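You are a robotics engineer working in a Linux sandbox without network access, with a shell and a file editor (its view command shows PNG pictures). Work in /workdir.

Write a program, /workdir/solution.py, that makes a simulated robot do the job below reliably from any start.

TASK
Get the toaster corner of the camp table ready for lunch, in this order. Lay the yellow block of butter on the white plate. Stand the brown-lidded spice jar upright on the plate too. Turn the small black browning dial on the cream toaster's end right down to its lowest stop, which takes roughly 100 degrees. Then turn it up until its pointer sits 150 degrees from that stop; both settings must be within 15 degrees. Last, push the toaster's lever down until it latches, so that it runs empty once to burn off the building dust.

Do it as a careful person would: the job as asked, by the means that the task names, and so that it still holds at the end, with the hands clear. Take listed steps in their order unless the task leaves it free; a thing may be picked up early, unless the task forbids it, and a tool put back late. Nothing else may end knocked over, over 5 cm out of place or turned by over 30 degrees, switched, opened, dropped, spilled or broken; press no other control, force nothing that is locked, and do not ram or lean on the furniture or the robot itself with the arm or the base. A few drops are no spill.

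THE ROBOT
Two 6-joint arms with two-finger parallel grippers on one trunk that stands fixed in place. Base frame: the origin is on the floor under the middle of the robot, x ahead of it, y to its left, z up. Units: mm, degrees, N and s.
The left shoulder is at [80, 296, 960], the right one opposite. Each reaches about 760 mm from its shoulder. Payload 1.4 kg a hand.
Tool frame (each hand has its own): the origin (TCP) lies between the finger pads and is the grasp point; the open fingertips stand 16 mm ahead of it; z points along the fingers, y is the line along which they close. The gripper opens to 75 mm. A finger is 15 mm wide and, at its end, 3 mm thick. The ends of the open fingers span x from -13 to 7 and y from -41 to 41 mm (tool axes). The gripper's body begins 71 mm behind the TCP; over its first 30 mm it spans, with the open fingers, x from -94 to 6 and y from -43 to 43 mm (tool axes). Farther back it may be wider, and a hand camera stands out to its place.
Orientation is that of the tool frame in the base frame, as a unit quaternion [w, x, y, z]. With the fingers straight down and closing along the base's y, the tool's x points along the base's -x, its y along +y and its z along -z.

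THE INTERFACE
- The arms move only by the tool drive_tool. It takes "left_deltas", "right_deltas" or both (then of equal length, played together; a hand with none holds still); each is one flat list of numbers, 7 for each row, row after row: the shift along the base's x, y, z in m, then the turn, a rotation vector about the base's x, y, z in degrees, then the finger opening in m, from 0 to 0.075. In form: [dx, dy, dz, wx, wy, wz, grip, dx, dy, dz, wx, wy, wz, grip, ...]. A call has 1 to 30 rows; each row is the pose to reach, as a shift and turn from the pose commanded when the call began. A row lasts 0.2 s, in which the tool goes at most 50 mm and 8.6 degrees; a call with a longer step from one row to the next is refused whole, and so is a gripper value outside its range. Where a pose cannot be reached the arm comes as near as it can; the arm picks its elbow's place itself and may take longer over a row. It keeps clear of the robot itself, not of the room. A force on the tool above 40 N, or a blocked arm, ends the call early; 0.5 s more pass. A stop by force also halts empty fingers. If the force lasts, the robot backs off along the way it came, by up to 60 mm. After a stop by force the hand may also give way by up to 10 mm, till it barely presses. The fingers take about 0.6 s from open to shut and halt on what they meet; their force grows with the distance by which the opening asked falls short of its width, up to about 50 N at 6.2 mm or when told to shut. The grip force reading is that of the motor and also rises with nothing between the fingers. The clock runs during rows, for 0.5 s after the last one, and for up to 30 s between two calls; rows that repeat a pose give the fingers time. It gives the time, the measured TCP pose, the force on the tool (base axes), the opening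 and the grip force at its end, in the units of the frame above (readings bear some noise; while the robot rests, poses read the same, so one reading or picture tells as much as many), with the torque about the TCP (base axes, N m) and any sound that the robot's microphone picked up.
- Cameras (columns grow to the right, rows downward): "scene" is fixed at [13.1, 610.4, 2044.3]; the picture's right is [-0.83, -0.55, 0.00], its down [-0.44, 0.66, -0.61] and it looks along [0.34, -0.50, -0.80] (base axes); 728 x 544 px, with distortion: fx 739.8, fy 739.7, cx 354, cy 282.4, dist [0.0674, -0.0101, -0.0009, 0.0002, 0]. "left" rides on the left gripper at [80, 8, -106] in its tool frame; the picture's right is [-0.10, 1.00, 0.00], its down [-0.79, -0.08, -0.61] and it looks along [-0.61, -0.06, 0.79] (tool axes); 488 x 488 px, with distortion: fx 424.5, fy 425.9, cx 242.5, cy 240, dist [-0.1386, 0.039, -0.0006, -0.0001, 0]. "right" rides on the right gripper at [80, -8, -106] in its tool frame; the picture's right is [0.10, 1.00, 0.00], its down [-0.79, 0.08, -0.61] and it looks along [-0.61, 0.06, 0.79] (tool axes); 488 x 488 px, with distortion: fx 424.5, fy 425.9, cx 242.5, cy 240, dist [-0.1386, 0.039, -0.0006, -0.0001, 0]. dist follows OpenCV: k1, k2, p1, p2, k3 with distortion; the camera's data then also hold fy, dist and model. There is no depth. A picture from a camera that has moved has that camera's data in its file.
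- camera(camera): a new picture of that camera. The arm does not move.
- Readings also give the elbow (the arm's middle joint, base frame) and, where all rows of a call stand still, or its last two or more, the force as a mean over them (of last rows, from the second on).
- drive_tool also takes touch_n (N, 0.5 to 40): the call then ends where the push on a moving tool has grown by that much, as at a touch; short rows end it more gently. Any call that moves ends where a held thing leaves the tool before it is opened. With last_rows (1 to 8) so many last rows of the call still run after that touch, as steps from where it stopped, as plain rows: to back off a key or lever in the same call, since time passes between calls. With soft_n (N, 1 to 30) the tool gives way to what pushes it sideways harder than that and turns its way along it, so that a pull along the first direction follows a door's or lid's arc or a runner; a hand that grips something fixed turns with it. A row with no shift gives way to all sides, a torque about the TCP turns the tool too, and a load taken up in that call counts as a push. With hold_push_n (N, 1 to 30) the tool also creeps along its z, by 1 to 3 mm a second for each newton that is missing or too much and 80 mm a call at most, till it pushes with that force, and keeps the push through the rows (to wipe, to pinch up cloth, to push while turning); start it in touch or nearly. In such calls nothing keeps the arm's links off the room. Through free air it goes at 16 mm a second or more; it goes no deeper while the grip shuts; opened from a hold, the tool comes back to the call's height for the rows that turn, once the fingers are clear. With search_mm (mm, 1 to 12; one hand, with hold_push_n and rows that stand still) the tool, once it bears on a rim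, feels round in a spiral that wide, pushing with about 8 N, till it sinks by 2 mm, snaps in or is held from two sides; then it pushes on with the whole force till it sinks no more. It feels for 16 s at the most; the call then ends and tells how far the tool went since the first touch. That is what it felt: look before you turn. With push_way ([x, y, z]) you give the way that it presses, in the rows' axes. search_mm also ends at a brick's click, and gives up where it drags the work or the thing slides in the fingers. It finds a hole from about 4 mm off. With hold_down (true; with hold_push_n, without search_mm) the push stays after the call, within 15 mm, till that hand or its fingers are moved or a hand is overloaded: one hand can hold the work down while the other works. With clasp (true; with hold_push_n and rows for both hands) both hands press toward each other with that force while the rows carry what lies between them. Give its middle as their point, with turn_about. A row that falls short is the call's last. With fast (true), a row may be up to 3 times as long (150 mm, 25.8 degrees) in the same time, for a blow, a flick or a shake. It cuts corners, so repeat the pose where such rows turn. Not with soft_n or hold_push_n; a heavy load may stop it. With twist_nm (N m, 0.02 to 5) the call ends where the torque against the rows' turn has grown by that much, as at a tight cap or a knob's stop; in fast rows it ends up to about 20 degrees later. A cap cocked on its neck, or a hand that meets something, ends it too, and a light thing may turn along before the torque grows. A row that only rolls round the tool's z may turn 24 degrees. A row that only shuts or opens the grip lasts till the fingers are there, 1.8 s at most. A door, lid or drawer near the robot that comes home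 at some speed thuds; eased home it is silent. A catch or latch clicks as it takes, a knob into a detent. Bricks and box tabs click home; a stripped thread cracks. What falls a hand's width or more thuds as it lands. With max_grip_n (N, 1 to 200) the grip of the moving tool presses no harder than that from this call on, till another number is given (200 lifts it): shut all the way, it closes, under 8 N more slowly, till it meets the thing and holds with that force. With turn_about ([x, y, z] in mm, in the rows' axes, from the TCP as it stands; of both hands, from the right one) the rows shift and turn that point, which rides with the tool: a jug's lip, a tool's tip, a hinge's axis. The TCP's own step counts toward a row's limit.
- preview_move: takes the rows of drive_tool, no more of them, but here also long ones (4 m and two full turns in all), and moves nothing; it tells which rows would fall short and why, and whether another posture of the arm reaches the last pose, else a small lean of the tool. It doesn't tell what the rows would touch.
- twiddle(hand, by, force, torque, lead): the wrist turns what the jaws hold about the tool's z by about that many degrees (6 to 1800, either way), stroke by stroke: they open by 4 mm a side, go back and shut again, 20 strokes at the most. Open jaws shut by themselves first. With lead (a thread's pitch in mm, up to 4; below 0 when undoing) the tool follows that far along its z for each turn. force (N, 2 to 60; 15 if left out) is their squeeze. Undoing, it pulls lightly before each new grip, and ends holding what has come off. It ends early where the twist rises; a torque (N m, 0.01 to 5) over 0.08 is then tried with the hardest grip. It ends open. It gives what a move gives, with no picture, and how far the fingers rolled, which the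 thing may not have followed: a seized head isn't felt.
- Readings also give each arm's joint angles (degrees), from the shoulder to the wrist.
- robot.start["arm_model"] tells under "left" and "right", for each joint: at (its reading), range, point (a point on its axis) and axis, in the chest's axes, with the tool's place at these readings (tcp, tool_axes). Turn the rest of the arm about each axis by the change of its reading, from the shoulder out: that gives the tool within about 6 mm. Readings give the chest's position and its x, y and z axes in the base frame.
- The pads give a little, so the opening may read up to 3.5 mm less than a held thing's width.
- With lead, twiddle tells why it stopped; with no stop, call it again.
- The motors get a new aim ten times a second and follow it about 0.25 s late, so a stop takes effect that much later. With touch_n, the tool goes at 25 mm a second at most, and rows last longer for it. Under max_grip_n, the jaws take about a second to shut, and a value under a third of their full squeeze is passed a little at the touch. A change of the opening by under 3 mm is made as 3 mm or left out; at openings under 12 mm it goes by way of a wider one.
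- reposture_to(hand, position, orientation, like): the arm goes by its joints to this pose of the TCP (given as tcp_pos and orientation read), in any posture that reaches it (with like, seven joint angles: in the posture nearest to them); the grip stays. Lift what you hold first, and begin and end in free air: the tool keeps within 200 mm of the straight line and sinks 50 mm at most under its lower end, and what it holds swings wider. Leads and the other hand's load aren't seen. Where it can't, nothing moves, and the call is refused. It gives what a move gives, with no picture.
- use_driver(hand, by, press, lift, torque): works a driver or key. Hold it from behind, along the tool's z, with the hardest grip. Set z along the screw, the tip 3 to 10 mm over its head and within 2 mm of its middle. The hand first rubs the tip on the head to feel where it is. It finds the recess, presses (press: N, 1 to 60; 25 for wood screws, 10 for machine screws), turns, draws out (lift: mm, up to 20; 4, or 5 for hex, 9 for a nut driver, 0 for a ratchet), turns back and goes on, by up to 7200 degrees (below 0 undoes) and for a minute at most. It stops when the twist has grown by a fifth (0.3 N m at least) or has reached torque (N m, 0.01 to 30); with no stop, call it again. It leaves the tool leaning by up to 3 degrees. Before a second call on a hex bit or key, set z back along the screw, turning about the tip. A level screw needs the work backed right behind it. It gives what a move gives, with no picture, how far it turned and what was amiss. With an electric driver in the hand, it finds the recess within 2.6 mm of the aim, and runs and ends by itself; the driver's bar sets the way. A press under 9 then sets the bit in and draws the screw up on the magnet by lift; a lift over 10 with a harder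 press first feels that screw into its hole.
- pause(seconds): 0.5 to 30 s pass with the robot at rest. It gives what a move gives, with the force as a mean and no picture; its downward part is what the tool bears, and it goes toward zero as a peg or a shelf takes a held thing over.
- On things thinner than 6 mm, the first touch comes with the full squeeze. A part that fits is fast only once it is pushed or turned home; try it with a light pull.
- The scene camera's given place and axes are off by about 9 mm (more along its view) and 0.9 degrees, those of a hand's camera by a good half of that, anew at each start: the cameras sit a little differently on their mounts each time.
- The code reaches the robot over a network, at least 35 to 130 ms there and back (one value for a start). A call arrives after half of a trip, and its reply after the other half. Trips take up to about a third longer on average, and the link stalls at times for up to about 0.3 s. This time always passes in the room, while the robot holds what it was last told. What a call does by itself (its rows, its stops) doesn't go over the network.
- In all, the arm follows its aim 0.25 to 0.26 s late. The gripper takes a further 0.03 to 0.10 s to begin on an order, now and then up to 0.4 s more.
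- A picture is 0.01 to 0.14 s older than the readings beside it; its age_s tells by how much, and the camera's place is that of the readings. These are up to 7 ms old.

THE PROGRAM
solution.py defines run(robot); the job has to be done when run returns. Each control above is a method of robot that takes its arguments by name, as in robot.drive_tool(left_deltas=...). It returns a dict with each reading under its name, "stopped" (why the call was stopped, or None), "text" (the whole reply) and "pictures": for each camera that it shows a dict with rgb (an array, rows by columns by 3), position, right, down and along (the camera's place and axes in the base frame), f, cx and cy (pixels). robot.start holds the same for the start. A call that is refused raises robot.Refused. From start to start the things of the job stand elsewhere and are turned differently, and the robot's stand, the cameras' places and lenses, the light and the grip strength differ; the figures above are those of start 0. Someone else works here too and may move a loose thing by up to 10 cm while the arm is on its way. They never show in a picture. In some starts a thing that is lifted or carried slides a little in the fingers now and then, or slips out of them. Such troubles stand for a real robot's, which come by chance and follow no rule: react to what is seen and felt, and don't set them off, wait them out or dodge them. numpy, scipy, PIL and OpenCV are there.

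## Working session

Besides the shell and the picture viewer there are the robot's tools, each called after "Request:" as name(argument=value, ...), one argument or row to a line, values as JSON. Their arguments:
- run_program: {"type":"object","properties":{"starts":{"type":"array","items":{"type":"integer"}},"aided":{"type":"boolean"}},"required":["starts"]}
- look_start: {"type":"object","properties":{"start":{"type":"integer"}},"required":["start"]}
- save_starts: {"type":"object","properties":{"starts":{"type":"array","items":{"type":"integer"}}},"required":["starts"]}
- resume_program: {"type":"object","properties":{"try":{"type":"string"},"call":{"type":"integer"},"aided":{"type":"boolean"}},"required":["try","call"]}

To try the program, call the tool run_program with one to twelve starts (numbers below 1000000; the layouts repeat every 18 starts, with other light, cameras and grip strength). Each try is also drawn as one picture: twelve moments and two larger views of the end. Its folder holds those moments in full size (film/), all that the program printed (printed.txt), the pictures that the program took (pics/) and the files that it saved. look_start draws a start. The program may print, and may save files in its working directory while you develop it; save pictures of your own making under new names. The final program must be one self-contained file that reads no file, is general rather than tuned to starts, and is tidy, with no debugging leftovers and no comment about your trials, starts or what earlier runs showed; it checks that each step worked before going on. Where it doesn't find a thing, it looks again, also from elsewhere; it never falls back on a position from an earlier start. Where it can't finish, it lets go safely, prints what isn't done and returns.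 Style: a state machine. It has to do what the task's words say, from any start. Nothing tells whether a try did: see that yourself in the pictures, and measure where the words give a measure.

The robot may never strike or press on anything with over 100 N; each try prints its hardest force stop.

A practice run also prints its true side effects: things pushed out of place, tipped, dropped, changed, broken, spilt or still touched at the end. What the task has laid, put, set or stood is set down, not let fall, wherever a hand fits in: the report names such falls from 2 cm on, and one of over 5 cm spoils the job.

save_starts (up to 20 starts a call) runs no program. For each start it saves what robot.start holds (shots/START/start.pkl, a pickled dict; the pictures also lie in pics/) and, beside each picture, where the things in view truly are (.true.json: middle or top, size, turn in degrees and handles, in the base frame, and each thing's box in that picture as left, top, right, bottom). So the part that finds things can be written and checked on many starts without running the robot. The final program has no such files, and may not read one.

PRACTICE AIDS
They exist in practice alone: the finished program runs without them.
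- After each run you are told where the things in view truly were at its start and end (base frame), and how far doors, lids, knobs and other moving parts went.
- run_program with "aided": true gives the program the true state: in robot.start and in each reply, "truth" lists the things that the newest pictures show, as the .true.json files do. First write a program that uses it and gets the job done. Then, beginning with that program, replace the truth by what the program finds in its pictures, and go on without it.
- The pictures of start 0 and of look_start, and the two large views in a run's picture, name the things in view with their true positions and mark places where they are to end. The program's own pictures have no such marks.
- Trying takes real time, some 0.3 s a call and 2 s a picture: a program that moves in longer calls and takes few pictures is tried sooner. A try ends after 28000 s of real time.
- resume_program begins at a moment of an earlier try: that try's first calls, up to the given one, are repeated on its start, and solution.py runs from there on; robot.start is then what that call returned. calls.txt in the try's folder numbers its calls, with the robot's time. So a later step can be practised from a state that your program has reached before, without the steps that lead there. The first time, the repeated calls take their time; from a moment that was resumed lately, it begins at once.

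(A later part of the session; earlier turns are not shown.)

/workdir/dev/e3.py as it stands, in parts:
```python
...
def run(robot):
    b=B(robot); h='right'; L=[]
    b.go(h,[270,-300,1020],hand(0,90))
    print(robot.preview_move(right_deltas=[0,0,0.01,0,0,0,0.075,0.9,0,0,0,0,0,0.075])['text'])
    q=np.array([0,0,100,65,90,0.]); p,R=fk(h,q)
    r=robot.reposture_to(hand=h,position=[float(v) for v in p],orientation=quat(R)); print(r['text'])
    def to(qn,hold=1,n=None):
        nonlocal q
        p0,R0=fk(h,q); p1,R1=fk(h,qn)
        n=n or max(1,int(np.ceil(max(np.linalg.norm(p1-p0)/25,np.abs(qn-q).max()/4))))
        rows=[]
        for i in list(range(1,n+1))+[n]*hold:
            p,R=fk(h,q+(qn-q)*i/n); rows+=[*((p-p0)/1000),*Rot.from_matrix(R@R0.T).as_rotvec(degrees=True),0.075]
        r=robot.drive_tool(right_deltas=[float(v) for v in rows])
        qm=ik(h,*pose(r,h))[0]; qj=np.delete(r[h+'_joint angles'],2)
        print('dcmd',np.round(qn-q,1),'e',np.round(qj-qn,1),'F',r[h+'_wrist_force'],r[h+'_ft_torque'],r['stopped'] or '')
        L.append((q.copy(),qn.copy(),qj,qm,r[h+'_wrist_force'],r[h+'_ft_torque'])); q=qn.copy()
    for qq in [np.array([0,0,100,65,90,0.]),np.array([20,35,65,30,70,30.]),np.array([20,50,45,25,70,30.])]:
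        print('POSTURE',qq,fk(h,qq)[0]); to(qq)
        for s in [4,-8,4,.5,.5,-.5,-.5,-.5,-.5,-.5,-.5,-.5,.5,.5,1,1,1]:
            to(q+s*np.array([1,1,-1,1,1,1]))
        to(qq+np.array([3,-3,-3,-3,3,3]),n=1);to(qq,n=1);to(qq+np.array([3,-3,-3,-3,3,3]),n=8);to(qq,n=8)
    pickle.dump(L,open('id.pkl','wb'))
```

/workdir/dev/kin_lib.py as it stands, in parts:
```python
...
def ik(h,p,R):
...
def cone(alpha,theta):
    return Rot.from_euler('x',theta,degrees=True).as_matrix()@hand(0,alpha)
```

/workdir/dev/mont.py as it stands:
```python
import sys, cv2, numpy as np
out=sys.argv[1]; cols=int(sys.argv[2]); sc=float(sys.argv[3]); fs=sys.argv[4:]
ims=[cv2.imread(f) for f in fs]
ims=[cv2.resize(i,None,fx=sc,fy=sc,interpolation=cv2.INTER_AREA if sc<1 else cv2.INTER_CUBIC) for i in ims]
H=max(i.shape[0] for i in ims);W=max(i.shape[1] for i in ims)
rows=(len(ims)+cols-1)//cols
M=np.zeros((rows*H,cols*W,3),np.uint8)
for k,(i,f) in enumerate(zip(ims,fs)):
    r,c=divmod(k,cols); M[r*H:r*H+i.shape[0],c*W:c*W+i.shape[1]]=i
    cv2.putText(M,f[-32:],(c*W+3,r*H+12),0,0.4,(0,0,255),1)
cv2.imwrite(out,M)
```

```bash
cd /workdir; head -c 9000 runs/*_start3/printed.txt
```

```text
go right [ 270 -300 1020] err [-0.2 -0.8 -3.7] [0.1 0.6 0.3] F [-3.0, -0.2, -4.2] T [0.07, -0.07, 0.04] open 74.9 0.1 stop None t 1.7 []
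right hand would fall short: row 2 (row 2: joint 4 at its end (1 is at the shoulder); short by 817.0 mm and 0.0 degrees; no clear posture reaches the last pose from here)
time: 2.6
left_tcp_pos: [306.4, 300.4, 884.8]
left_orientation: [0.002, 0.0, 1.0, -0.004]
left_wrist_force: [0.4, -0.1, 0.1]
left_ft_torque: [-0.01, -0.02, 0.02]
left_opening: 74.9
left_finger_force: 0.0
left_joint angles: [-0.3, 7.9, 0.0, 118.3, 53.5, 89.5, -0.3]
left_elbow: [116.0, 299.9, 1221.0]
right_tcp_pos: [351.7, -300.2, 1000.4]
right_orientation: [0.135, -0.001, 0.991, 0.001]
right_wrist_force: [3.8, 0.0, 2.9]
right_ft_torque: [0.03, 0.08, 0.0]
right_opening: 74.9
right_finger_force: 0.0
right_joint angles: [-0.1, -0.3, 0.0, 99.5, 65.3, 89.8, -0.3]
right_elbow: [78.9, -299.9, 1223.9]
chest position: [0.0, 0.0, 960.0]
chest axes: [[1.0, 0.0, 0.0], [0.0, 1.0, 0.0], [0.0, 0.0, 1.0]]
POSTURE [  0.   0. 100.  65.  90.   0.] [ 351.35061793 -300.          997.03857786]
dcmd [0. 0. 0. 0. 0. 0.] e [-0.2 -0.3 -0.5  0.3 -0.2 -0.2] F [1.3, -0.4, 2.0] [-0.01, 0.01, -0.03] 
dcmd [ 4.  4. -4.  4.  4.  4.] e [-0.3 -0.5  0.8 -0.3 -0.3 -0.5] F [-3.9, -1.4, -3.0] [0.0, -0.05, 0.05] 
dcmd [-8. -8.  8. -8. -8. -8.] e [ 0.2  0.1  0.2 -0.1  0.4  0.1] F [3.6, -0.1, 2.1] [0.0, 0.06, -0.04] 
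dcmd [ 4.  4. -4.  4.  4.  4.] e [ 0.  -0.9  0.9 -0.4  0.   0. ] F [-3.2, -1.7, -3.1] [0.06, -0.05, 0.06] 
dcmd [ 0.5  0.5 -0.5  0.5  0.5  0.5] e [-0.3 -0.8  0.9 -0.4 -0.2 -0.4] F [-3.1, -1.7, -1.0] [0.05, -0.01, 0.06] 
dcmd [ 0.5  0.5 -0.5  0.5  0.5  0.5] e [-0.3 -0.7  0.8 -0.6 -0.4 -0.6] F [-3.2, -1.0, -1.7] [0.02, -0.02, 0.04] 
dcmd [-0.5 -0.5  0.5 -0.5 -0.5 -0.5] e [ 0.  -0.2  0.3  0.   0.  -0.2] F [-2.1, -0.4, -1.4] [0.0, -0.04, -0.02] 
dcmd [-0.5 -0.5  0.5 -0.5 -0.5 -0.5] e [ 0.   0.3 -0.1  0.2  0.1  0. ] F [2.4, -0.3, 1.2] [0.01, 0.01, -0.02] 
dcmd [-0.5 -0.5  0.5 -0.5 -0.5 -0.5] e [ 0.1  0.6 -0.6  0.7  0.3  0.2] F [3.0, 0.1, 1.6] [-0.06, 0.06, -0.05] 
dcmd [-0.5 -0.5  0.5 -0.5 -0.5 -0.5] e [ 0.1  0.6 -0.4  0.5  0.4  0. ] F [-0.1, 1.0, 0.2] [-0.05, 0.03, -0.02] 
dcmd [-0.5 -0.5  0.5 -0.5 -0.5 -0.5] e [ 0.2  0.7 -0.5  0.5  0.6  0.3] F [2.3, 0.9, 0.9] [-0.04, 0.02, -0.04] 
dcmd [-0.5 -0.5  0.5 -0.5 -0.5 -0.5] e [ 0.   0.4 -0.4  0.4  0.5  0.1] F [2.3, 0.6, 1.3] [-0.06, 0.05, -0.01] 
dcmd [-0.5 -0.5  0.5 -0.5 -0.5 -0.5] e [ 0.   0.3 -0.2  0.4  0.3  0. ] F [3.8, 0.5, 1.4] [-0.11, 0.05, -0.06] 
dcmd [ 0.5  0.5 -0.5  0.5  0.5  0.5] e [-0.3 -0.1  0.3  0.  -0.2 -0.4] F [-0.9, -0.5, -0.9] [0.0, -0.02, 0.04] 
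dcmd [ 0.5  0.5 -0.5  0.5  0.5  0.5] e [-0.3 -0.3  0.4  0.  -0.2 -0.5] F [-3.7, -0.8, -2.4] [0.06, -0.05, 0.01] 
dcmd [ 1.  1. -1.  1.  1.  1.] e [-0.3 -0.8  0.9 -0.6 -0.4 -0.1] F [-3.2, -1.0, -2.5] [0.01, -0.04, 0.03] 
dcmd [ 1.  1. -1.  1.  1.  1.] e [-0.1 -0.3  0.4  0.  -0.2 -0.4] F [-2.9, -0.3, -2.7] [0.03, -0.05, 0.05] 
dcmd [ 1.  1. -1.  1.  1.  1.] e [-0.1 -0.6  0.5 -0.1 -0.1 -0.1] F [-3.2, -0.3, -2.3] [0.03, -0.05, 0.02] 
Traceback (most recent call last):
  File "solution.py", line 79, in run
    to(qq+np.array([3,-3,-3,-3,3,3]),n=1);to(qq,n=1);to(qq+np.array([3,-3,-3,-3,3,3]),n=8);to(qq,n=8)
    ~~^^^^^^^^^^^^^^^^^^^^^^^^^^^^^^^^^^^
  File "solution.py", line 71, in to
    r=robot.drive_tool(right_deltas=[float(v) for v in rows])
Refused: row 1 steps farther than a row can; nothing moved
```

```bash
cd /workdir; python3 - <<'E'
s=open('dev/e3.py').read()
s=s.replace("for qq in [np.array([0,0,100,65,90,0.]),np.array([20,35,65,30,70,30.]),np.array([20,50,45,25,70,30.])]:","for qq in [ik(h,np.array([600,0,1000.]),cone(35,40))[0],ik(h,np.array([670,0,990.]),cone(30,50))[0]]:")
s=s.replace("to(qq+np.array([3,-3,-3,-3,3,3]),n=1);to(qq,n=1);to(qq+np.array([3,-3,-3,-3,3,3]),n=8);to(qq,n=8)","""for n in [1,2,6]:
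            for hold in [0,2]:
                print('n',n,'hold',hold); d=np.array([2,-4,7,-3,3,3]); to(qq+d,n=n,hold=hold);to(qq,n=n,hold=hold)""")
open('dev/e3.py','w').write(s)
E
cat dev/kin_lib.py dev/lib.py dev/e3.py > solution.py
```

```text
(no output)
```

Request:
run_program(
  starts=[3],
  aided=true,
)

```text
start 3: the program ran to its end; ended at 75 s after 63 calls; force stops 0; side effects: spice jar tipped; picture: runs/005_start3/film.png
truly, at the start (base frame, mm): butter middle [570.0, 25.0, 898.0], turned 102.0 degrees; dinner plate middle [560.0, 230.0, 892.0], turned 180.0 degrees; spice jar middle [482.0, -154.0, 930.0], turned 131.0 degrees; toaster browning dial middle [712.0, 20.0, 918.0], turned to 100.0 degrees (shut 0.0, open 250.0); toaster lever middle [821.0, 50.0, 1006.0], slid to -0.0 (shut 0.0, open 76.0); microwave timer dial middle [430.0, 426.0, 977.0], turned to 0.0 degrees (shut 0.0, open 300.0); lid middle [482.0, -154.0, 974.0], turned 131.0 degrees; microwave power dial middle [430.0, 426.0, 1074.0], turned to 180.0 degrees (shut 0.0, open 180.0); microwave door middle [458.0, 656.0, 1021.0], turned to 0.0 degrees (shut 0.0, open 100.0)
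truly, at the end (base frame, mm): butter middle [570.0, 25.0, 898.0], turned 102.0 degrees; dinner plate middle [560.0, 230.0, 892.0], turned 180.0 degrees; spice jar middle [242.0, 110.0, 22.0], turned -145.0 degrees; toaster browning dial middle [712.0, 20.0, 918.0], turned to 100.0 degrees (shut 0.0, open 250.0); toaster lever middle [821.0, 50.0, 1006.0], slid to -0.0 (shut 0.0, open 76.0); toaster cancel button middle [715.0, 80.0, 918.0], slid to -0.0 (shut 0.0, open 2.0); toaster middle [852.0, 50.0, 975.0], turned -90.0 degrees; microwave timer dial middle [430.0, 426.0, 977.0], turned to 0.0 degrees (shut 0.0, open 300.0); microwave power dial middle [430.0, 426.0, 1074.0], turned to 180.0 degrees (shut 0.0, open 180.0); toaster cord middle [1009.0, -93.0, 908.0]; toaster plug middle [1028.0, -130.0, 1020.0], turned -90.0 degrees; microwave door middle [458.0, 656.0, 1021.0], turned to 0.0 degrees (shut 0.0, open 100.0)
truly, parts that move: toaster browning dial turns from 0 (shut) to 250 (open) degrees: 100 at the start, 100 to 100 on the way, 100 at the end; toaster lever slides from 0 (shut) to 76 (open) mm: -0 at the start, -0 to -0 on the way, -0 at the end; microwave timer dial turns from 0 (shut) to 300 (open) degrees: 0 at the start, 0 to 0 on the way, 0 at the end; microwave power dial turns from 0 (shut) to 180 (open) degrees: 180 at the start, 180 to 180 on the way, 180 at the end; microwave door turns from 0 (shut) to 100 (open) degrees: 0 at the start, 0 to 0 on the way, 0 at the end; toaster cancel button slides from 0 (shut) to 2 (open) mm: -0 at the start, -0 to -0 on the way, -0 at the end
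   0.2] F [-0.2, 0.8, 0.5] [-0.01, 0.06, -0.03] 
dcmd [-0.5 -0.5  0.5 -0.5 -0.5 -0.5] e [ 0.2  0.5 -0.4  0.4  0.3  0.1] F [0.5, 0.5, -0.2] [-0.02, 0.01, -0.07] 
dcmd [-0.5 -0.5  0.5 -0.5 -0.5 -0.5] e [ 0.3  1.  -0.7  0.5  0.7  0.3] F [6.7, 3.3, -0.4] [-0.01, 0.01, -0.02] 
dcmd [-0.5 -0.5  0.5 -0.5 -0.5 -0.5] e [ 0.3  0.9 -0.8  0.9  0.6  0.4] F [5.2, 3.0, 0.0] [0.01, -0.01, -0.05] 
dcmd [-0.5 -0.5  0.5 -0.5 -0.5 -0.5] e [ 0.3  1.  -0.7  0.8  0.4  0.3] F [6.2, 4.1, -0.4] [-0.01, 0.01, -0.04] 
dcmd [-0.5 -0.5  0.5 -0.5 -0.5 -0.5] e [ 0.3  0.9 -0.5  0.6  0.4  0.2] F [10.8, 4.4, 0.2] [-0.04, 0.07, 0.0] 
dcmd [ 0.5  0.5 -0.5  0.5  0.5  0.5] e [-0.1  0.4  0.1  0.1 -0.1 -0.1] F [2.2, 1.1, -1.1] [-0.02, -0.04, -0.01] 
dcmd [ 0.5  0.5 -0.5  0.5  0.5  0.5] e [-0.4  0.   0.5 -0.1 -0.6 -0.3] F [-2.6, -1.2, -0.7] [-0.01, 0.0, 0.01] 
dcmd [ 1.  1. -1.  1.  1.  1.] e [-0.2 -1.   1.4 -0.9 -0.4 -0.4] F [-1.7, -1.4, 0.2] [-0.03, -0.02, 0.08] 
dcmd [ 1.  1. -1.  1.  1.  1.] e [-0.3 -1.   1.  -0.7 -0.5 -0.1] F [-4.8, -3.0, -0.8] [0.05, -0.1, 0.0] 
dcmd [ 1.  1. -1.  1.  1.  1.] e [-0.3 -1.2  1.8 -1.4 -0.4 -0.3] F [-7.5, -3.3, -0.7] [-0.01, -0.06, 0.06] 
n 1 hold 0
dcmd [ 0.5 -5.5  8.5 -4.5  1.5  1.5] e [-0.5  0.9  0.1  0.7 -0.7 -0.3] F [11.1, 4.7, -0.1] [-0.06, 0.05, 0.05] 
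dcmd [-2.  4. -7.  3. -3. -3.] e [ 0.  -1.7  1.6 -1.4 -0.1  0.3] F [-11.6, -3.9, -1.0] [0.09, -0.06, -0.06] 
n 1 hold 2
dcmd [ 2. -4.  7. -3.  3.  3.] e [-0.5  0.9  0.2  0.1 -0.8 -0.3] F [5.4, 1.9, -1.2] [-0.02, 0.12, 0.03] 
dcmd [-2.  4. -7.  3. -3. -3.] e [ 0.4 -1.8  1.6 -1.1  0.5  0.2] F [-6.3, -1.9, 1.4] [0.04, -0.07, -0.06] 
n 2 hold 0
dcmd [ 2. -4.  7. -3.  3.  3.] e [-0.1  1.   0.   0.2 -0.1 -0.2] F [10.6, 4.2, 0.3] [-0.1, 0.11, 0.09] 
dcmd [-2.  4. -7.  3. -3. -3.] e [ 0.2 -1.3  1.  -1.2  0.2  0.3] F [-8.9, -3.7, -1.0] [0.02, -0.03, -0.06] 
n 2 hold 2
dcmd [ 2. -4.  7. -3.  3.  3.] e [-0.1  1.2  0.5 -0.1 -0.2 -0.3] F [6.1, 2.1, -1.0] [-0.03, 0.07, 0.04] 
dcmd [-2.  4. -7.  3. -3. -3.] e [ 0.3 -1.1  0.9 -0.9  0.4  0.3] F [-5.5, -2.3, -0.1] [0.02, -0.08, -0.06] 
n 6 hold 0
dcmd [ 2. -4.  7. -3.  3.  3.] e [-0.3  0.6 -0.1  0.2 -0.6 -0.4] F [7.7, 3.0, 0.2] [-0.08, 0.03, 0.05] 
dcmd [-2.  4. -7.  3. -3. -3.] e [ 0.3 -0.8  0.6 -0.2  0.6  0.2] F [-8.5, -2.7, -0.3] [0.02, -0.03, -0.08] 
n 6 hold 2
dcmd [ 2. -4.  7. -3.  3.  3.] e [-0.1  1.1 -0.8  0.9 -0.4 -0.4] F [7.2, 3.1, -0.7] [-0.03, 0.09, 0.07] 
dcmd [-2.  4. -7.  3. -3. -3.] e [ 0.3 -0.5 -0.3  0.4  0.5  0.3] F [-6.5, -1.8, -1.2] [0.03, -0.08, -0.08]
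```

```bash
cd /workdir; tail -n +21 $(ls -d runs/*_start3 | tail -1)/printed.txt | head -45 | cut -c1-110
```

```text
chest axes: [[1.0, 0.0, 0.0], [0.0, 1.0, 0.0], [0.0, 0.0, 1.0]]
POSTURE [26.67320468 33.53123079 80.93406859  1.61989402 92.19299864 46.76244282] [ 6.00000000e+02 -3.55271368
dcmd [ 26.7  33.5 -19.1 -63.4   2.2  46.8] e [-0.4 -0.5 -0.2  0.8 -0.3 -0.1] F [-8.5, -4.1, -1.7] [0.01, -0.04
dcmd [ 4.  4. -4.  4.  4.  4.] e [-0.2 -0.6  0.3 -0.2 -0.3 -0.5] F [-5.2, -3.5, -0.2] [0.02, 0.01, 0.05] 
dcmd [-8. -8.  8. -8. -8. -8.] e [ 0.1  0.7 -0.7  0.8  0.4  0.1] F [5.8, 3.1, 1.1] [0.0, 0.07, -0.08] 
dcmd [ 4.  4. -4.  4.  4.  4.] e [-0.2 -0.6 -0.  -0.  -0.6 -0.6] F [-2.6, -2.6, -0.1] [0.0, -0.05, 0.07] 
dcmd [ 0.5  0.5 -0.5  0.5  0.5  0.5] e [-0.2 -0.9  0.3 -0.1 -0.3 -0.4] F [-5.4, -3.4, -0.9] [0.06, -0.03, 0.06
dcmd [ 0.5  0.5 -0.5  0.5  0.5  0.5] e [-0.3 -0.7  0.8 -0.6 -0.4 -0.2] F [-4.3, -3.9, -0.5] [0.01, -0.08, 0.04
dcmd [-0.5 -0.5  0.5 -0.5 -0.5 -0.5] e [-0.1 -0.3  0.3 -0.1  0.  -0.2] F [-3.6, -0.8, -1.0] [0.04, -0.03, -0.0
dcmd [-0.5 -0.5  0.5 -0.5 -0.5 -0.5] e [ 0.2  0.2 -0.  -0.   0.4  0.2] F [3.2, 2.0, 0.2] [0.0, 0.01, -0.07] 
dcmd [-0.5 -0.5  0.5 -0.5 -0.5 -0.5] e [ 0.1  0.7 -0.5  0.4  0.2  0.2] F [9.4, 4.2, -0.1] [-0.02, 0.05, -0.08]
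dcmd [-0.5 -0.5  0.5 -0.5 -0.5 -0.5] e [0.1 0.6 0.2 0.1 0.2 0.1] F [6.2, 3.8, 0.4] [-0.03, 0.07, -0.02] 
dcmd [-0.5 -0.5  0.5 -0.5 -0.5 -0.5] e [ 0.   0.8  0.2 -0.1 -0.1  0.1] F [6.1, 3.0, 0.2] [-0.02, 0.07, -0.09] 
dcmd [-0.5 -0.5  0.5 -0.5 -0.5 -0.5] e [ 0.1  0.6 -0.  -0.   0.1  0.1] F [4.9, 2.7, 0.3] [0.0, 0.0, 0.01] 
dcmd [-0.5 -0.5  0.5 -0.5 -0.5 -0.5] e [ 0.2  0.8 -0.1  0.2  0.5  0.2] F [5.1, 2.9, -0.5] [-0.01, 0.03, -0.01]
dcmd [ 0.5  0.5 -0.5  0.5  0.5  0.5] e [-0.2  0.3  0.4 -0.3  0.1 -0.1] F [4.4, 2.5, 0.1] [-0.04, 0.03, 0.04] 
dcmd [ 0.5  0.5 -0.5  0.5  0.5  0.5] e [-0.3 -0.2  0.2  0.1 -0.2 -0.3] F [-3.7, -2.4, -0.8] [0.0, -0.05, 0.01]
dcmd [ 1.  1. -1.  1.  1.  1.] e [-0.2 -1.   1.1 -0.6 -0.1 -0.4] F [-1.8, -1.4, -1.1] [-0.01, -0.05, 0.05] 
dcmd [ 1.  1. -1.  1.  1.  1.] e [-0.2 -1.   1.4 -0.9 -0.2 -0.3] F [-5.6, -2.7, -0.4] [0.01, -0.03, 0.05] 
dcmd [ 1.  1. -1.  1.  1.  1.] e [-0.3 -1.   1.1 -0.7 -0.4 -0.2] F [-6.1, -4.2, -1.5] [0.04, -0.06, 0.05] 
n 1 hold 0
dcmd [ 0.5 -5.5  8.5 -4.5  1.5  1.5] e [-0.3  1.3 -0.8  0.6 -0.4 -0.3] F [8.5, 3.4, 0.2] [-0.02, 0.02, 0.09] 
dcmd [-2.  4. -7.  3. -3. -3.] e [ 0.4 -0.6  0.1 -0.4  0.4  0.1] F [-8.9, -4.5, -0.6] [0.03, -0.08, -0.13] 
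n 1 hold 2
dcmd [ 2. -4.  7. -3.  3.  3.] e [-0.4  1.4 -0.1 -0.  -0.2 -0.4] F [5.9, 3.3, -0.4] [-0.02, 0.01, 0.03] 
dcmd [-2.  4. -7.  3. -3. -3.] e [ 0.2 -0.6  0.6 -0.6  0.2  0.1] F [-4.4, -1.7, -0.8] [0.01, -0.03, -0.03] 
n 2 hold 0
dcmd [ 2. -4.  7. -3.  3.  3.] e [-0.3  1.   0.1 -0.1 -0.4 -0.3] F [8.5, 4.2, 0.9] [-0.13, 0.14, 0.04] 
dcmd [-2.  4. -7.  3. -3. -3.] e [ 0.1 -1.2  1.3 -1.   0.3  0.3] F [-5.8, -1.6, 0.1] [0.05, -0.01, -0.05] 
n 2 hold 2
dcmd [ 2. -4.  7. -3.  3.  3.] e [-0.2  0.9 -0.   0.5 -0.3 -0.5] F [5.2, 2.5, 0.4] [-0.06, 0.05, 0.03] 
dcmd [-2.  4. -7.  3. -3. -3.] e [ 0.2 -1.1  1.1 -0.8  0.3  0. ] F [-5.7, -2.3, 0.3] [0.03, -0.04, -0.06] 
n 6 hold 0
dcmd [ 2. -4.  7. -3.  3.  3.] e [-0.2  0.8 -0.2  0.3 -0.2 -0.3] F [2.5, 0.7, -0.1] [0.03, -0.02, 0.04] 
dcmd [-2.  4. -7.  3. -3. -3.] e [ 0.2 -0.7  0.8 -0.4  0.5  0.5] F [-10.7, -3.5, -2.5] [0.07, -0.12, -0.11] 
n 6 hold 2
dcmd [ 2. -4.  7. -3.  3.  3.] e [-0.2  0.9 -0.3  0.3 -0.4 -0.3] F [4.8, 3.3, -0.1] [-0.02, 0.04, 0.02] 
dcmd [-2.  4. -7.  3. -3. -3.] e [ 0.2 -0.9  1.5 -0.9  0.4  0.3] F [-5.2, -2.4, -1.6] [0.03, -0.02, -0.09] 
POSTURE [22.99780928 46.85168185 68.0698833  -6.17235958 89.18482926 53.71809609] [6.70000000e+02 3.55271368e-
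dcmd [ -3.7  13.3 -12.9  -7.8  -3.    7. ] e [ 0.2 -1.   0.9  0.3  0.3 -0.2] F [-1.1, 1.6, 0.2] [-0.07, 0.1, -
dcmd [ 4.  4. -4.  4.  4.  4.] e [-0.3 -1.   0.6 -0.2 -0.4 -0.2] F [-8.9, -5.2, -1.7] [0.07, -0.12, -0.02] 
dcmd [-8. -8.  8. -8. -8. -8.] e [ 0.3  1.  -0.5  0.3  0.8  0.2] F [5.5, 2.1, -0.6] [0.02, 0.05, -0.04] 
dcmd [ 4.  4. -4.  4.  4.  4.] e [-0.1 -1.1  1.1 -1.  -0.4 -0.4] F [-6.2, -3.2, -0.9] [0.01, -0.09, 0.03] 
dcmd [ 0.5  0.5 -0.5  0.5  0.5  0.5] e [-0.2 -0.9  1.  -0.9 -0.3 -0.2] F [-6.8, -3.9, -0.5] [0.01, -0.06, 0.07
dcmd [ 0.5  0.5 -0.5  0.5  0.5  0.5] e [-0.2 -0.9  0.8 -0.7 -0.3 -0.1] F [-7.4, -4.3, -0.8] [0.0, -0.09, 0.03]
```

```bash
cd /workdir; python3 dev/mont.py dev/v.png 4 0.9 $(ls runs/003_start11/pics/*right.png | grep -v 000_ | head -16)
```

```text
(no output)
```

View /workdir/dev/v.png

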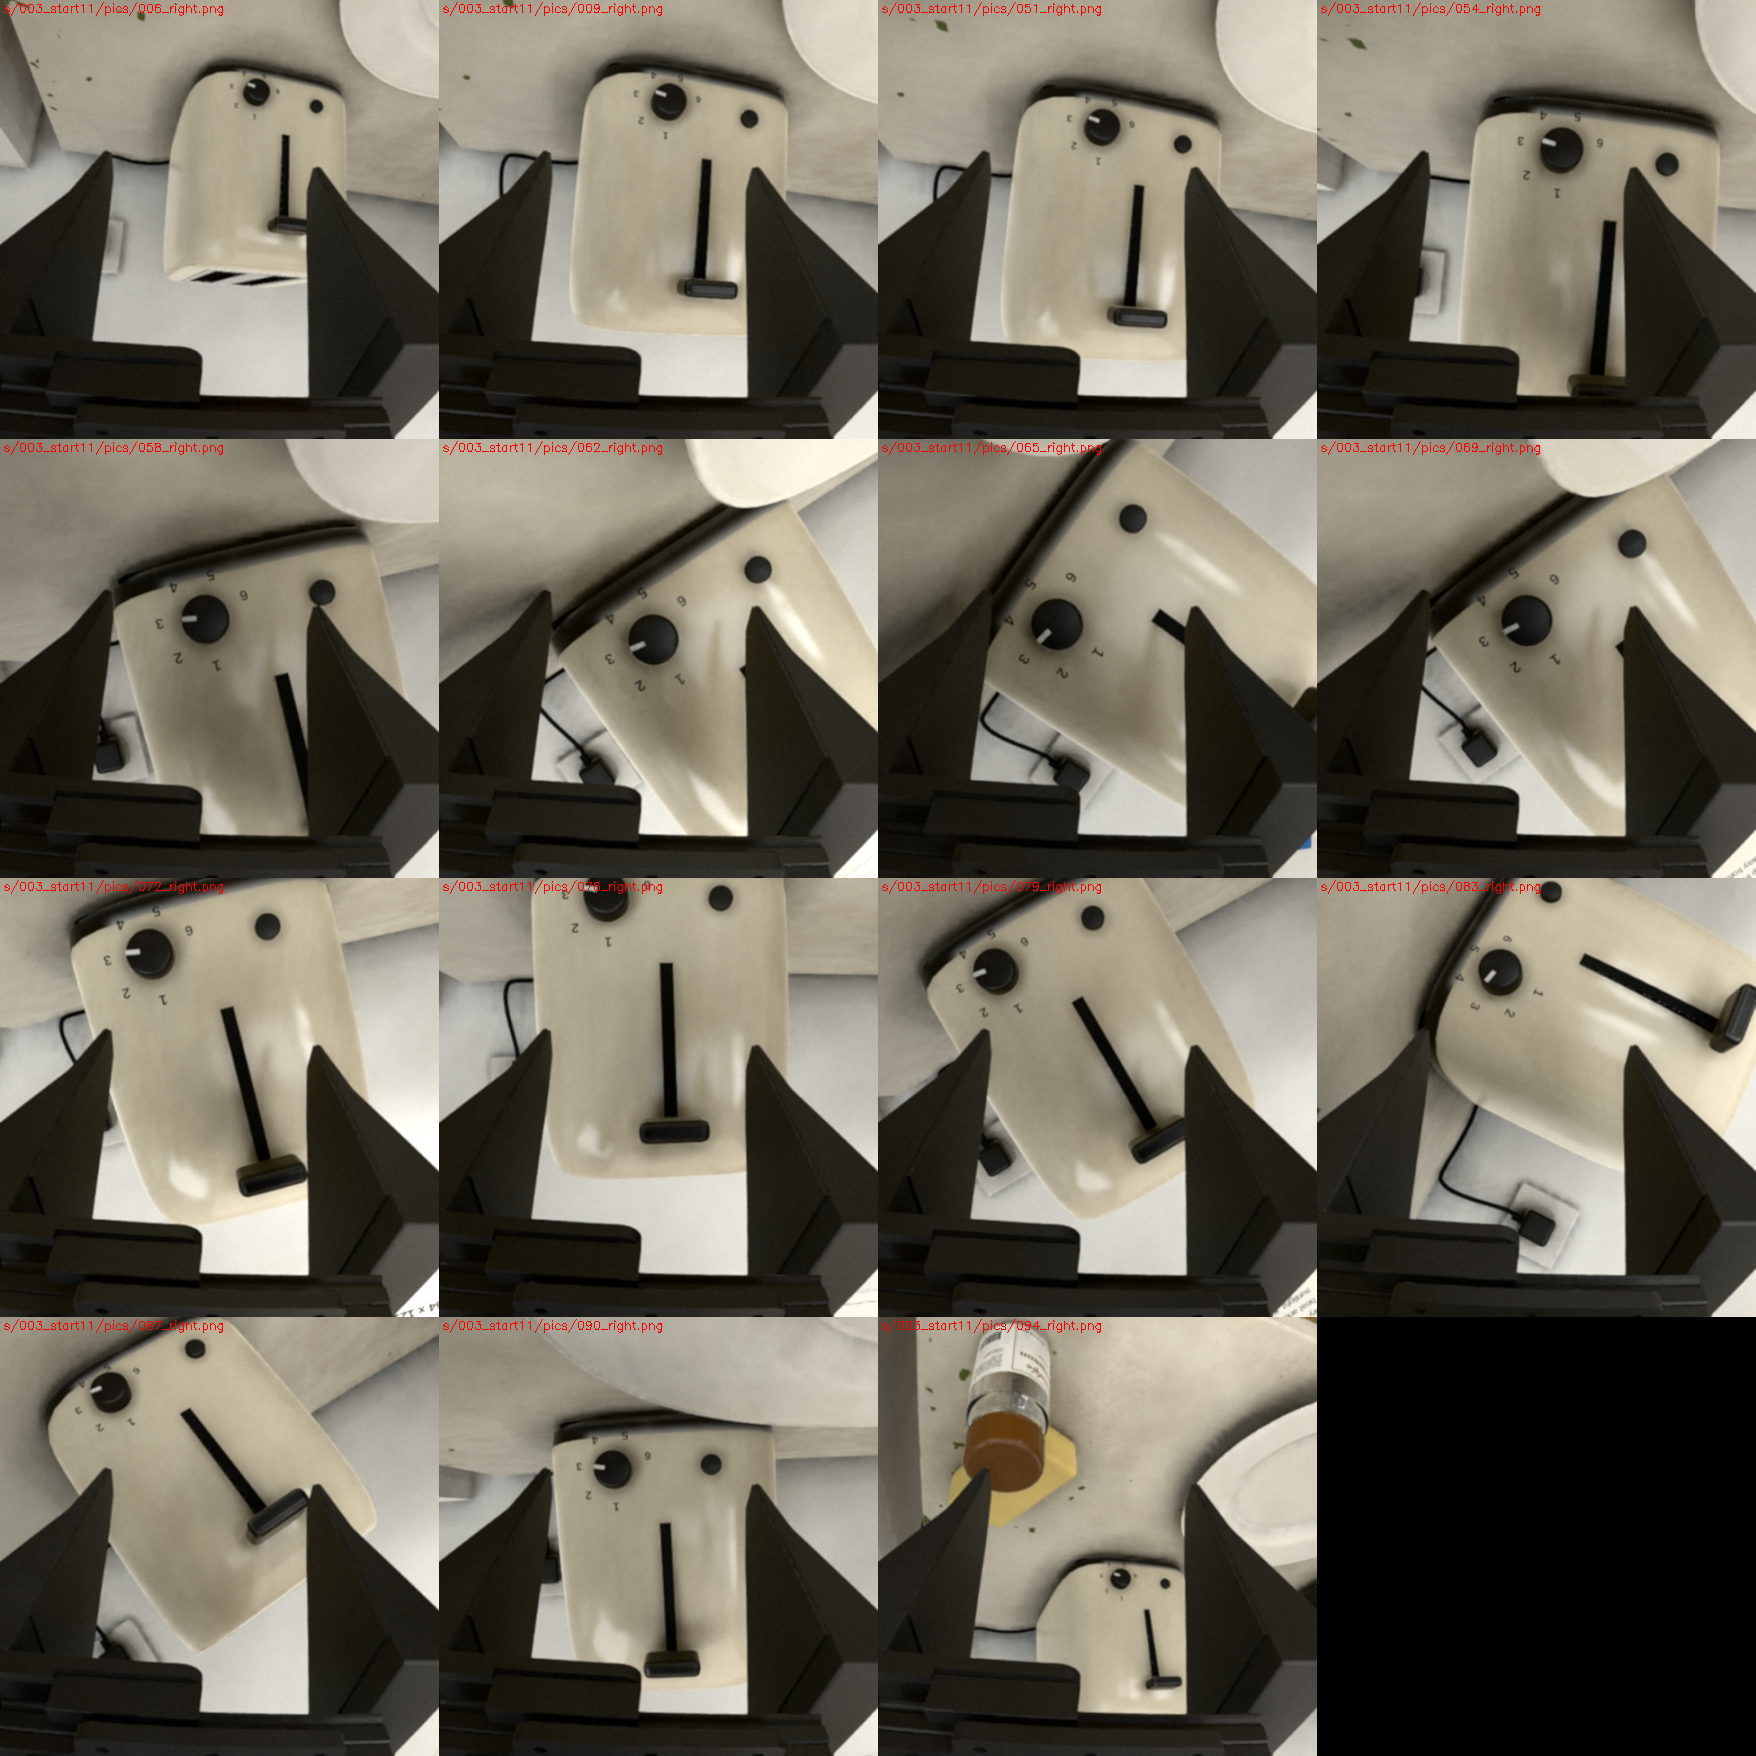

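```bash
cd /workdir; cat > dev/vis.py <<'E'
import numpy as np, cv2
from scipy.spatial.transform import Rotation as Rot
from scipy.optimize import least_squares
def rot(v): return Rot.from_rotvec(v,degrees=True).as_matrix()
class View:
    def __init__(s,pic):
        s.rgb=np.asarray(pic['rgb'],np.float32); s.pos=np.array(pic['position'],float)
        u,_,vt=np.linalg.svd(np.array([pic['right'],pic['down'],pic['along']],float)); s.axes=u@vt
        s.f=np.array([pic['f'],pic.get('fy',pic['f'])]); s.c=np.array([pic['cx'],pic['cy']]); s.dist=np.array(pic.get('dist',np.zeros(5)),float)
        s.grey=s.rgb.mean(2)
    def project(s,P):
        Q=(np.asarray(P)-s.pos)@s.axes.T; z=np.maximum(Q[...,2],1.0); x=Q[...,0]/z; y=Q[...,1]/z
        r2=np.minimum(x*x+y*y,1.5); k1,k2,p1,p2,k3=s.dist; g=1+r2*(k1+r2*(k2+r2*k3))
        return np.stack([x*g+2*p1*x*y+p2*(r2+2*x*x),y*g+p1*(r2+2*y*y)+2*p2*x*y],-1)*s.f+s.c
    def ray(s,px):
        K=np.array([[s.f[0],0,s.c[0]],[0,s.f[1],s.c[1]],[0,0,1]])
        n=cv2.undistortPoints(np.array(px,float).reshape(-1,1,2),K,s.dist).reshape(-1,2)
        return np.c_[n,np.ones(len(n))]@s.axes
def sample(img,px):
    m=np.asarray(px,np.float32); sh=m.shape[:-1]; m=m.reshape(-1,sh[-1],2)
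    return cv2.remap(img,m,None,cv2.INTER_LINEAR,borderMode=cv2.BORDER_CONSTANT,borderValue=np.nan).reshape(sh)
def box(lo,hi): return np.array([[x,y,z] for x in (lo[0],hi[0]) for y in (lo[1],hi[1]) for z in (lo[2],hi[2])],float)
def drum(axis,centre,rings,n=24):
    a=np.arange(n)*2*np.pi/n
    return np.vstack([np.roll(np.c_[np.full(n,h),r*np.cos(a),r*np.sin(a)],axis,1) for h,r in rings])+centre
def outline(view,V,p,R,gap=4.0):
    px=view.project(V@R.T+p); idx=cv2.convexHull(px.astype(np.float32),returnPoints=False)[:,0]
    nx=np.roll(idx,-1); L=np.linalg.norm(px[nx]-px[idx],axis=1); S=np.r_[0,np.cumsum(L)]
    n=int(np.clip(S[-1]/gap,16,200)); t=(np.arange(n)+.5)*S[-1]/n; k=np.searchsorted(S,t)-1; w=((t-S[k])/L[k])[:,None]
    A,B=V[idx[k]],V[nx[k]]; P=A+(B-A)*w
    u=view.project(P@R.T+p); d=view.project((P+.01*(B-A))@R.T+p)-u; d/=np.linalg.norm(d,axis=1,keepdims=True)+1e-12
    return P,u,np.c_[d[:,1],-d[:,0]],(idx[k],nx[k],w)
def edges(F,u,nrm,reach,least):
    t=np.arange(-reach-1.5,reach+1.51,.5); prof=sample(F,u[:,None]+nrm[:,None]*t[:,None])
    d=np.nan_to_num(prof[:,:-4]-prof[:,4:]); t=t[2:-2]
    k=1+np.argmax((d*(1-.5*(t/reach)**2))[:,1:-1],1); i=np.arange(len(u)); a,b,c=d[i,k-1],d[i,k],d[i,k+1]
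    ok=(b>least)&(b>=a)&(b>=c)&np.isfinite(prof).all(1)
    return t[k]+.25*(a-c)/np.minimum(a-2*b+c,-1e-6),ok
E
cat > dev/ba.py <<'E'
import sys; sys.path.insert(0,'dev')
from vis import *
import pickle
np.set_printoptions(precision=2,suppress=True,linewidth=200)
def parts(d):
    return [drum(0,[0,0,0],[(-d[1],d[0]-1),(-d[1]+1,d[0]),(0,d[2])]),drum(0,[0,60,0],[(-d[4],d[3]-.7),(-d[4]+.7,d[3]),(0,d[3])]),
            box([d[5],30-d[6],d[7]],[d[5]+.1,30+d[6],118]),
            np.vstack([box([-d[8]+a,30-d[10]+b,125-d[11]+c],[-d[9]-a,30+d[10]-b,125+d[11]-c]) for a,b,c in [(0,2.5,2.5),(2.5,0,2.5),(2.5,2.5,0),(.9,.9,.9)]])]
d0=np.array([11,13,11,6.5,6,0,3,42,28,4,17,6.])
log=pickle.load(open('runs/003_start11/log.pkl','rb'))
T=np.array([668,20,918.])
views=[View(e['pic']) for e in log]
def score_init(v):
    F=-np.log(cv2.GaussianBlur(v.grey,(0,0),1.5)+10); best=(-9,)
    g=np.mgrid[-24:25:6,-36:37:2,-36:37:2].reshape(3,-1).T
    for roll in [-4,0,4]:
        R=rot([roll,0,0]); a=np.arange(8)*np.pi/4; ring=lambda c,r:np.c_[np.zeros(8),r*np.cos(a),r*np.sin(a)]+c
        sl=np.array([[0,30,z] for z in (46,60,75,90)],float); s=0
        for I,O in [(ring([-8,0,0],7),ring([-5,0,0],16)),(ring([-4,60,0],3),ring([-3,60,0],10)),(np.vstack([sl,sl]),np.vstack([sl+[0,7,0],sl-[0,7,0]]))]:
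            f=lambda P:sample(F,v.project((P@R.T)[None]+g[:,None]+T)); s=s+np.nan_to_num(np.clip(f(I)-f(O),-.8,.8)).mean(1)
        k=s.argmax()
        if s[k]>best[0]: best=(s[k],np.r_[g[k],roll,0,0])
    return best
X=[]
for v in views:
    b=score_init(v); X.append(b[1].astype(float))
X=np.array(X); d=d0.copy()
for it,reach in enumerate([8,6,4,3,3,2,2,2]):
    obs=[]
    for v,x in zip(views,X):
        o=[]
        for j,V in enumerate(parts(d)):
            P,u,n,(a,b,w)=outline(v,V,T+x[:3],rot(x[3:]),3); t,ok=edges(-v.grey,u,n,reach,20)
            o.append((j,a[ok],b[ok],w[ok],(u+n*t[:,None])[ok],n[ok]))
        obs.append(o)
    def res1(v,x,Ps,o):
        R=rot(x[3:]); return np.concatenate([((v.project((Ps[j][a]+(Ps[j][b]-Ps[j][a])*w)@R.T+T+x[:3])-u)*n).sum(1) for j,a,b,w,u,n in o]+[x[3:]/3])
    if it<3:
        for i in range(len(X)): X[i]=least_squares(lambda x:res1(views[i],x,parts(d),obs[i]),X[i],loss='cauchy',f_scale=reach/4).x
    else:
        def res(z):
            Ps=parts(z[:12]); return np.concatenate([res1(v,x,Ps,o) for v,x,o in zip(views,z[12:].reshape(-1,6),obs)]+[(z[:12]-d0)/3])
        r=least_squares(res,np.r_[d,X.ravel()],loss='cauchy',f_scale=.5,max_nfev=8); d=r.x[:12]; X=r.x[12:].reshape(-1,6); print(d,np.median(abs(r.fun)))
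ims=[]
for e,v,x in zip(log,views,X):
    tcp=np.array(e['last']['right_tcp_pos']); R=rot(x[3:]); true=R.T@(tcp-T-x[:3])+T
    print('tcp',tcp,'true-read',true-tcp,'rot err',-x[3:],np.delete(e['last']['right_joint angles'],2))
    im=cv2.resize(v.rgb[...,::-1].astype('uint8'),None,fx=2,fy=2)
    for V in parts(d):
        for u in outline(v,V,T+x[:3],R,3)[1]: cv2.circle(im,tuple(int(c) for c in u*2+1),1,(0,0,255),-1)
    ims.append(im)
cv2.imwrite('dev/v.png',np.vstack([np.hstack([ims[0],ims[5]]),np.hstack([ims[8],ims[11]])]))
E
python3 dev/ba.py
```

```text
[11.06 12.57 11.19  6.18  5.4  -1.07  3.06 41.82 28.    4.18 16.83  5.6 ] 0.23908527417220704
[11.15 11.92 11.36  6.23  4.51 -1.24  3.2  42.62 27.24  4.88 16.75  5.38] 0.2036732220454275
[11.18 11.76 11.4   6.25  4.3  -1.26  3.22 42.18 27.52  4.15 16.68  5.22] 0.1542853099580626
[11.21 11.73 11.42  6.27  4.14 -1.18  3.28 42.26 27.39  4.07 16.75  5.17] 0.143251894704688
[11.22 11.6  11.44  6.28  4.06 -1.13  3.29 42.07 27.53  3.9  16.71  5.11] 0.14261253875954033
tcp [ 502.3  -42.2 1074.4] true-read [0.11 6.15 8.69] rot err [-2.12  3.8  -2.76] [ 33.3  35.2  42.1  64.9 104.3  18.9]
tcp [ 559.2   -3.  1013.5] true-read [ 3.38 10.32 15.59] rot err [-3.54  9.02 -5.63] [ 34.2  46.1  40.6  51.2 106.7  18.3]
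tcp [557.3  -3.4 998.7] true-read [-4.74 10.75  9.64] rot err [-2.81  6.39 -5.21] [ 34.3  45.1  45.4  48.1 107.1  17.9]
tcp [599.8   8.7 965. ] true-read [ 4.67  7.73 12.  ] rot err [-4.26 15.61 -7.48] [ 34.6  65.4  16.2  56.5 114.5  24.7]
tcp [612.8  20.2 940.4] true-read [-0.99  1.04 -7.35] rot err [-1.36  0.23 -1.7 ] [ 31.5  48.1  60.6  18.3 103.7  34.3]
tcp [617.7  20.2 929. ] true-read [ 1.73 -1.14 -7.73] rot err [-1.    1.55 -1.1 ] [27.9 43.9 79.4 -6.2 93.6 47. ]
tcp [618.7  23.2 944.3] true-read [ 3.78 -1.67 -8.2 ] rot err [-0.63  1.86 -0.9 ] [ 25.1  43.6  89.2 -26.7  84.1  62.5]
tcp [618.2  21.  934. ] true-read [ 2.76 -3.51 -8.36] rot err [-0.99  0.07 -1.07] [ 28.8  42.7  84.5 -14.6  96.9  48.5]
tcp [601.3  37.9 989.1] true-read [ 5.06  0.94 -1.81] rot err [-1.32  5.2  -2.91] [ 35.3  42.2  65.1  12.8 111.1  34.9]
tcp [ 600.6   43.7 1021.5] true-read [ 10.33  -6.95 -16.12] rot err [-1.15 -1.01  4.83] [ 37.5  61.   17.8  49.3 117.   28.7]
tcp [ 590.6   35.1 1004. ] true-read [20.54  4.61 12.01] rot err [-1.56 17.31 -4.16] [31.9 36.4 73.7  7.9 99.3 46.5]
tcp [601.1 -34.9 973.9] true-read [-10.05  -1.93  -2.52] rot err [-0.48  2.76 -4.99] [ 15.3  37.5  91.7 -19.   62.1  65. ]
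tcp [ 600.2   19.5 1045.9] true-read [-7.43 -1.92 -2.23] rot err [-0.79  1.82 -4.56] [25.1 59.1 15.5 55.6 79.9 46.2]
tcp [559.8  51.6 955.4] true-read [ 1.51  0.42 -6.85] rot err [-1.44  0.33 -1.61] [ 41.5  44.8  62.6  23.3 122.7  35.8]
tcp [ 401.2 -109.1 1035.6] true-read [-20.88   4.73   2.49] rot err [-1.11  0.9  -3.23] [26.7 16.6 73.2 68.1 87.7 13.7]
```

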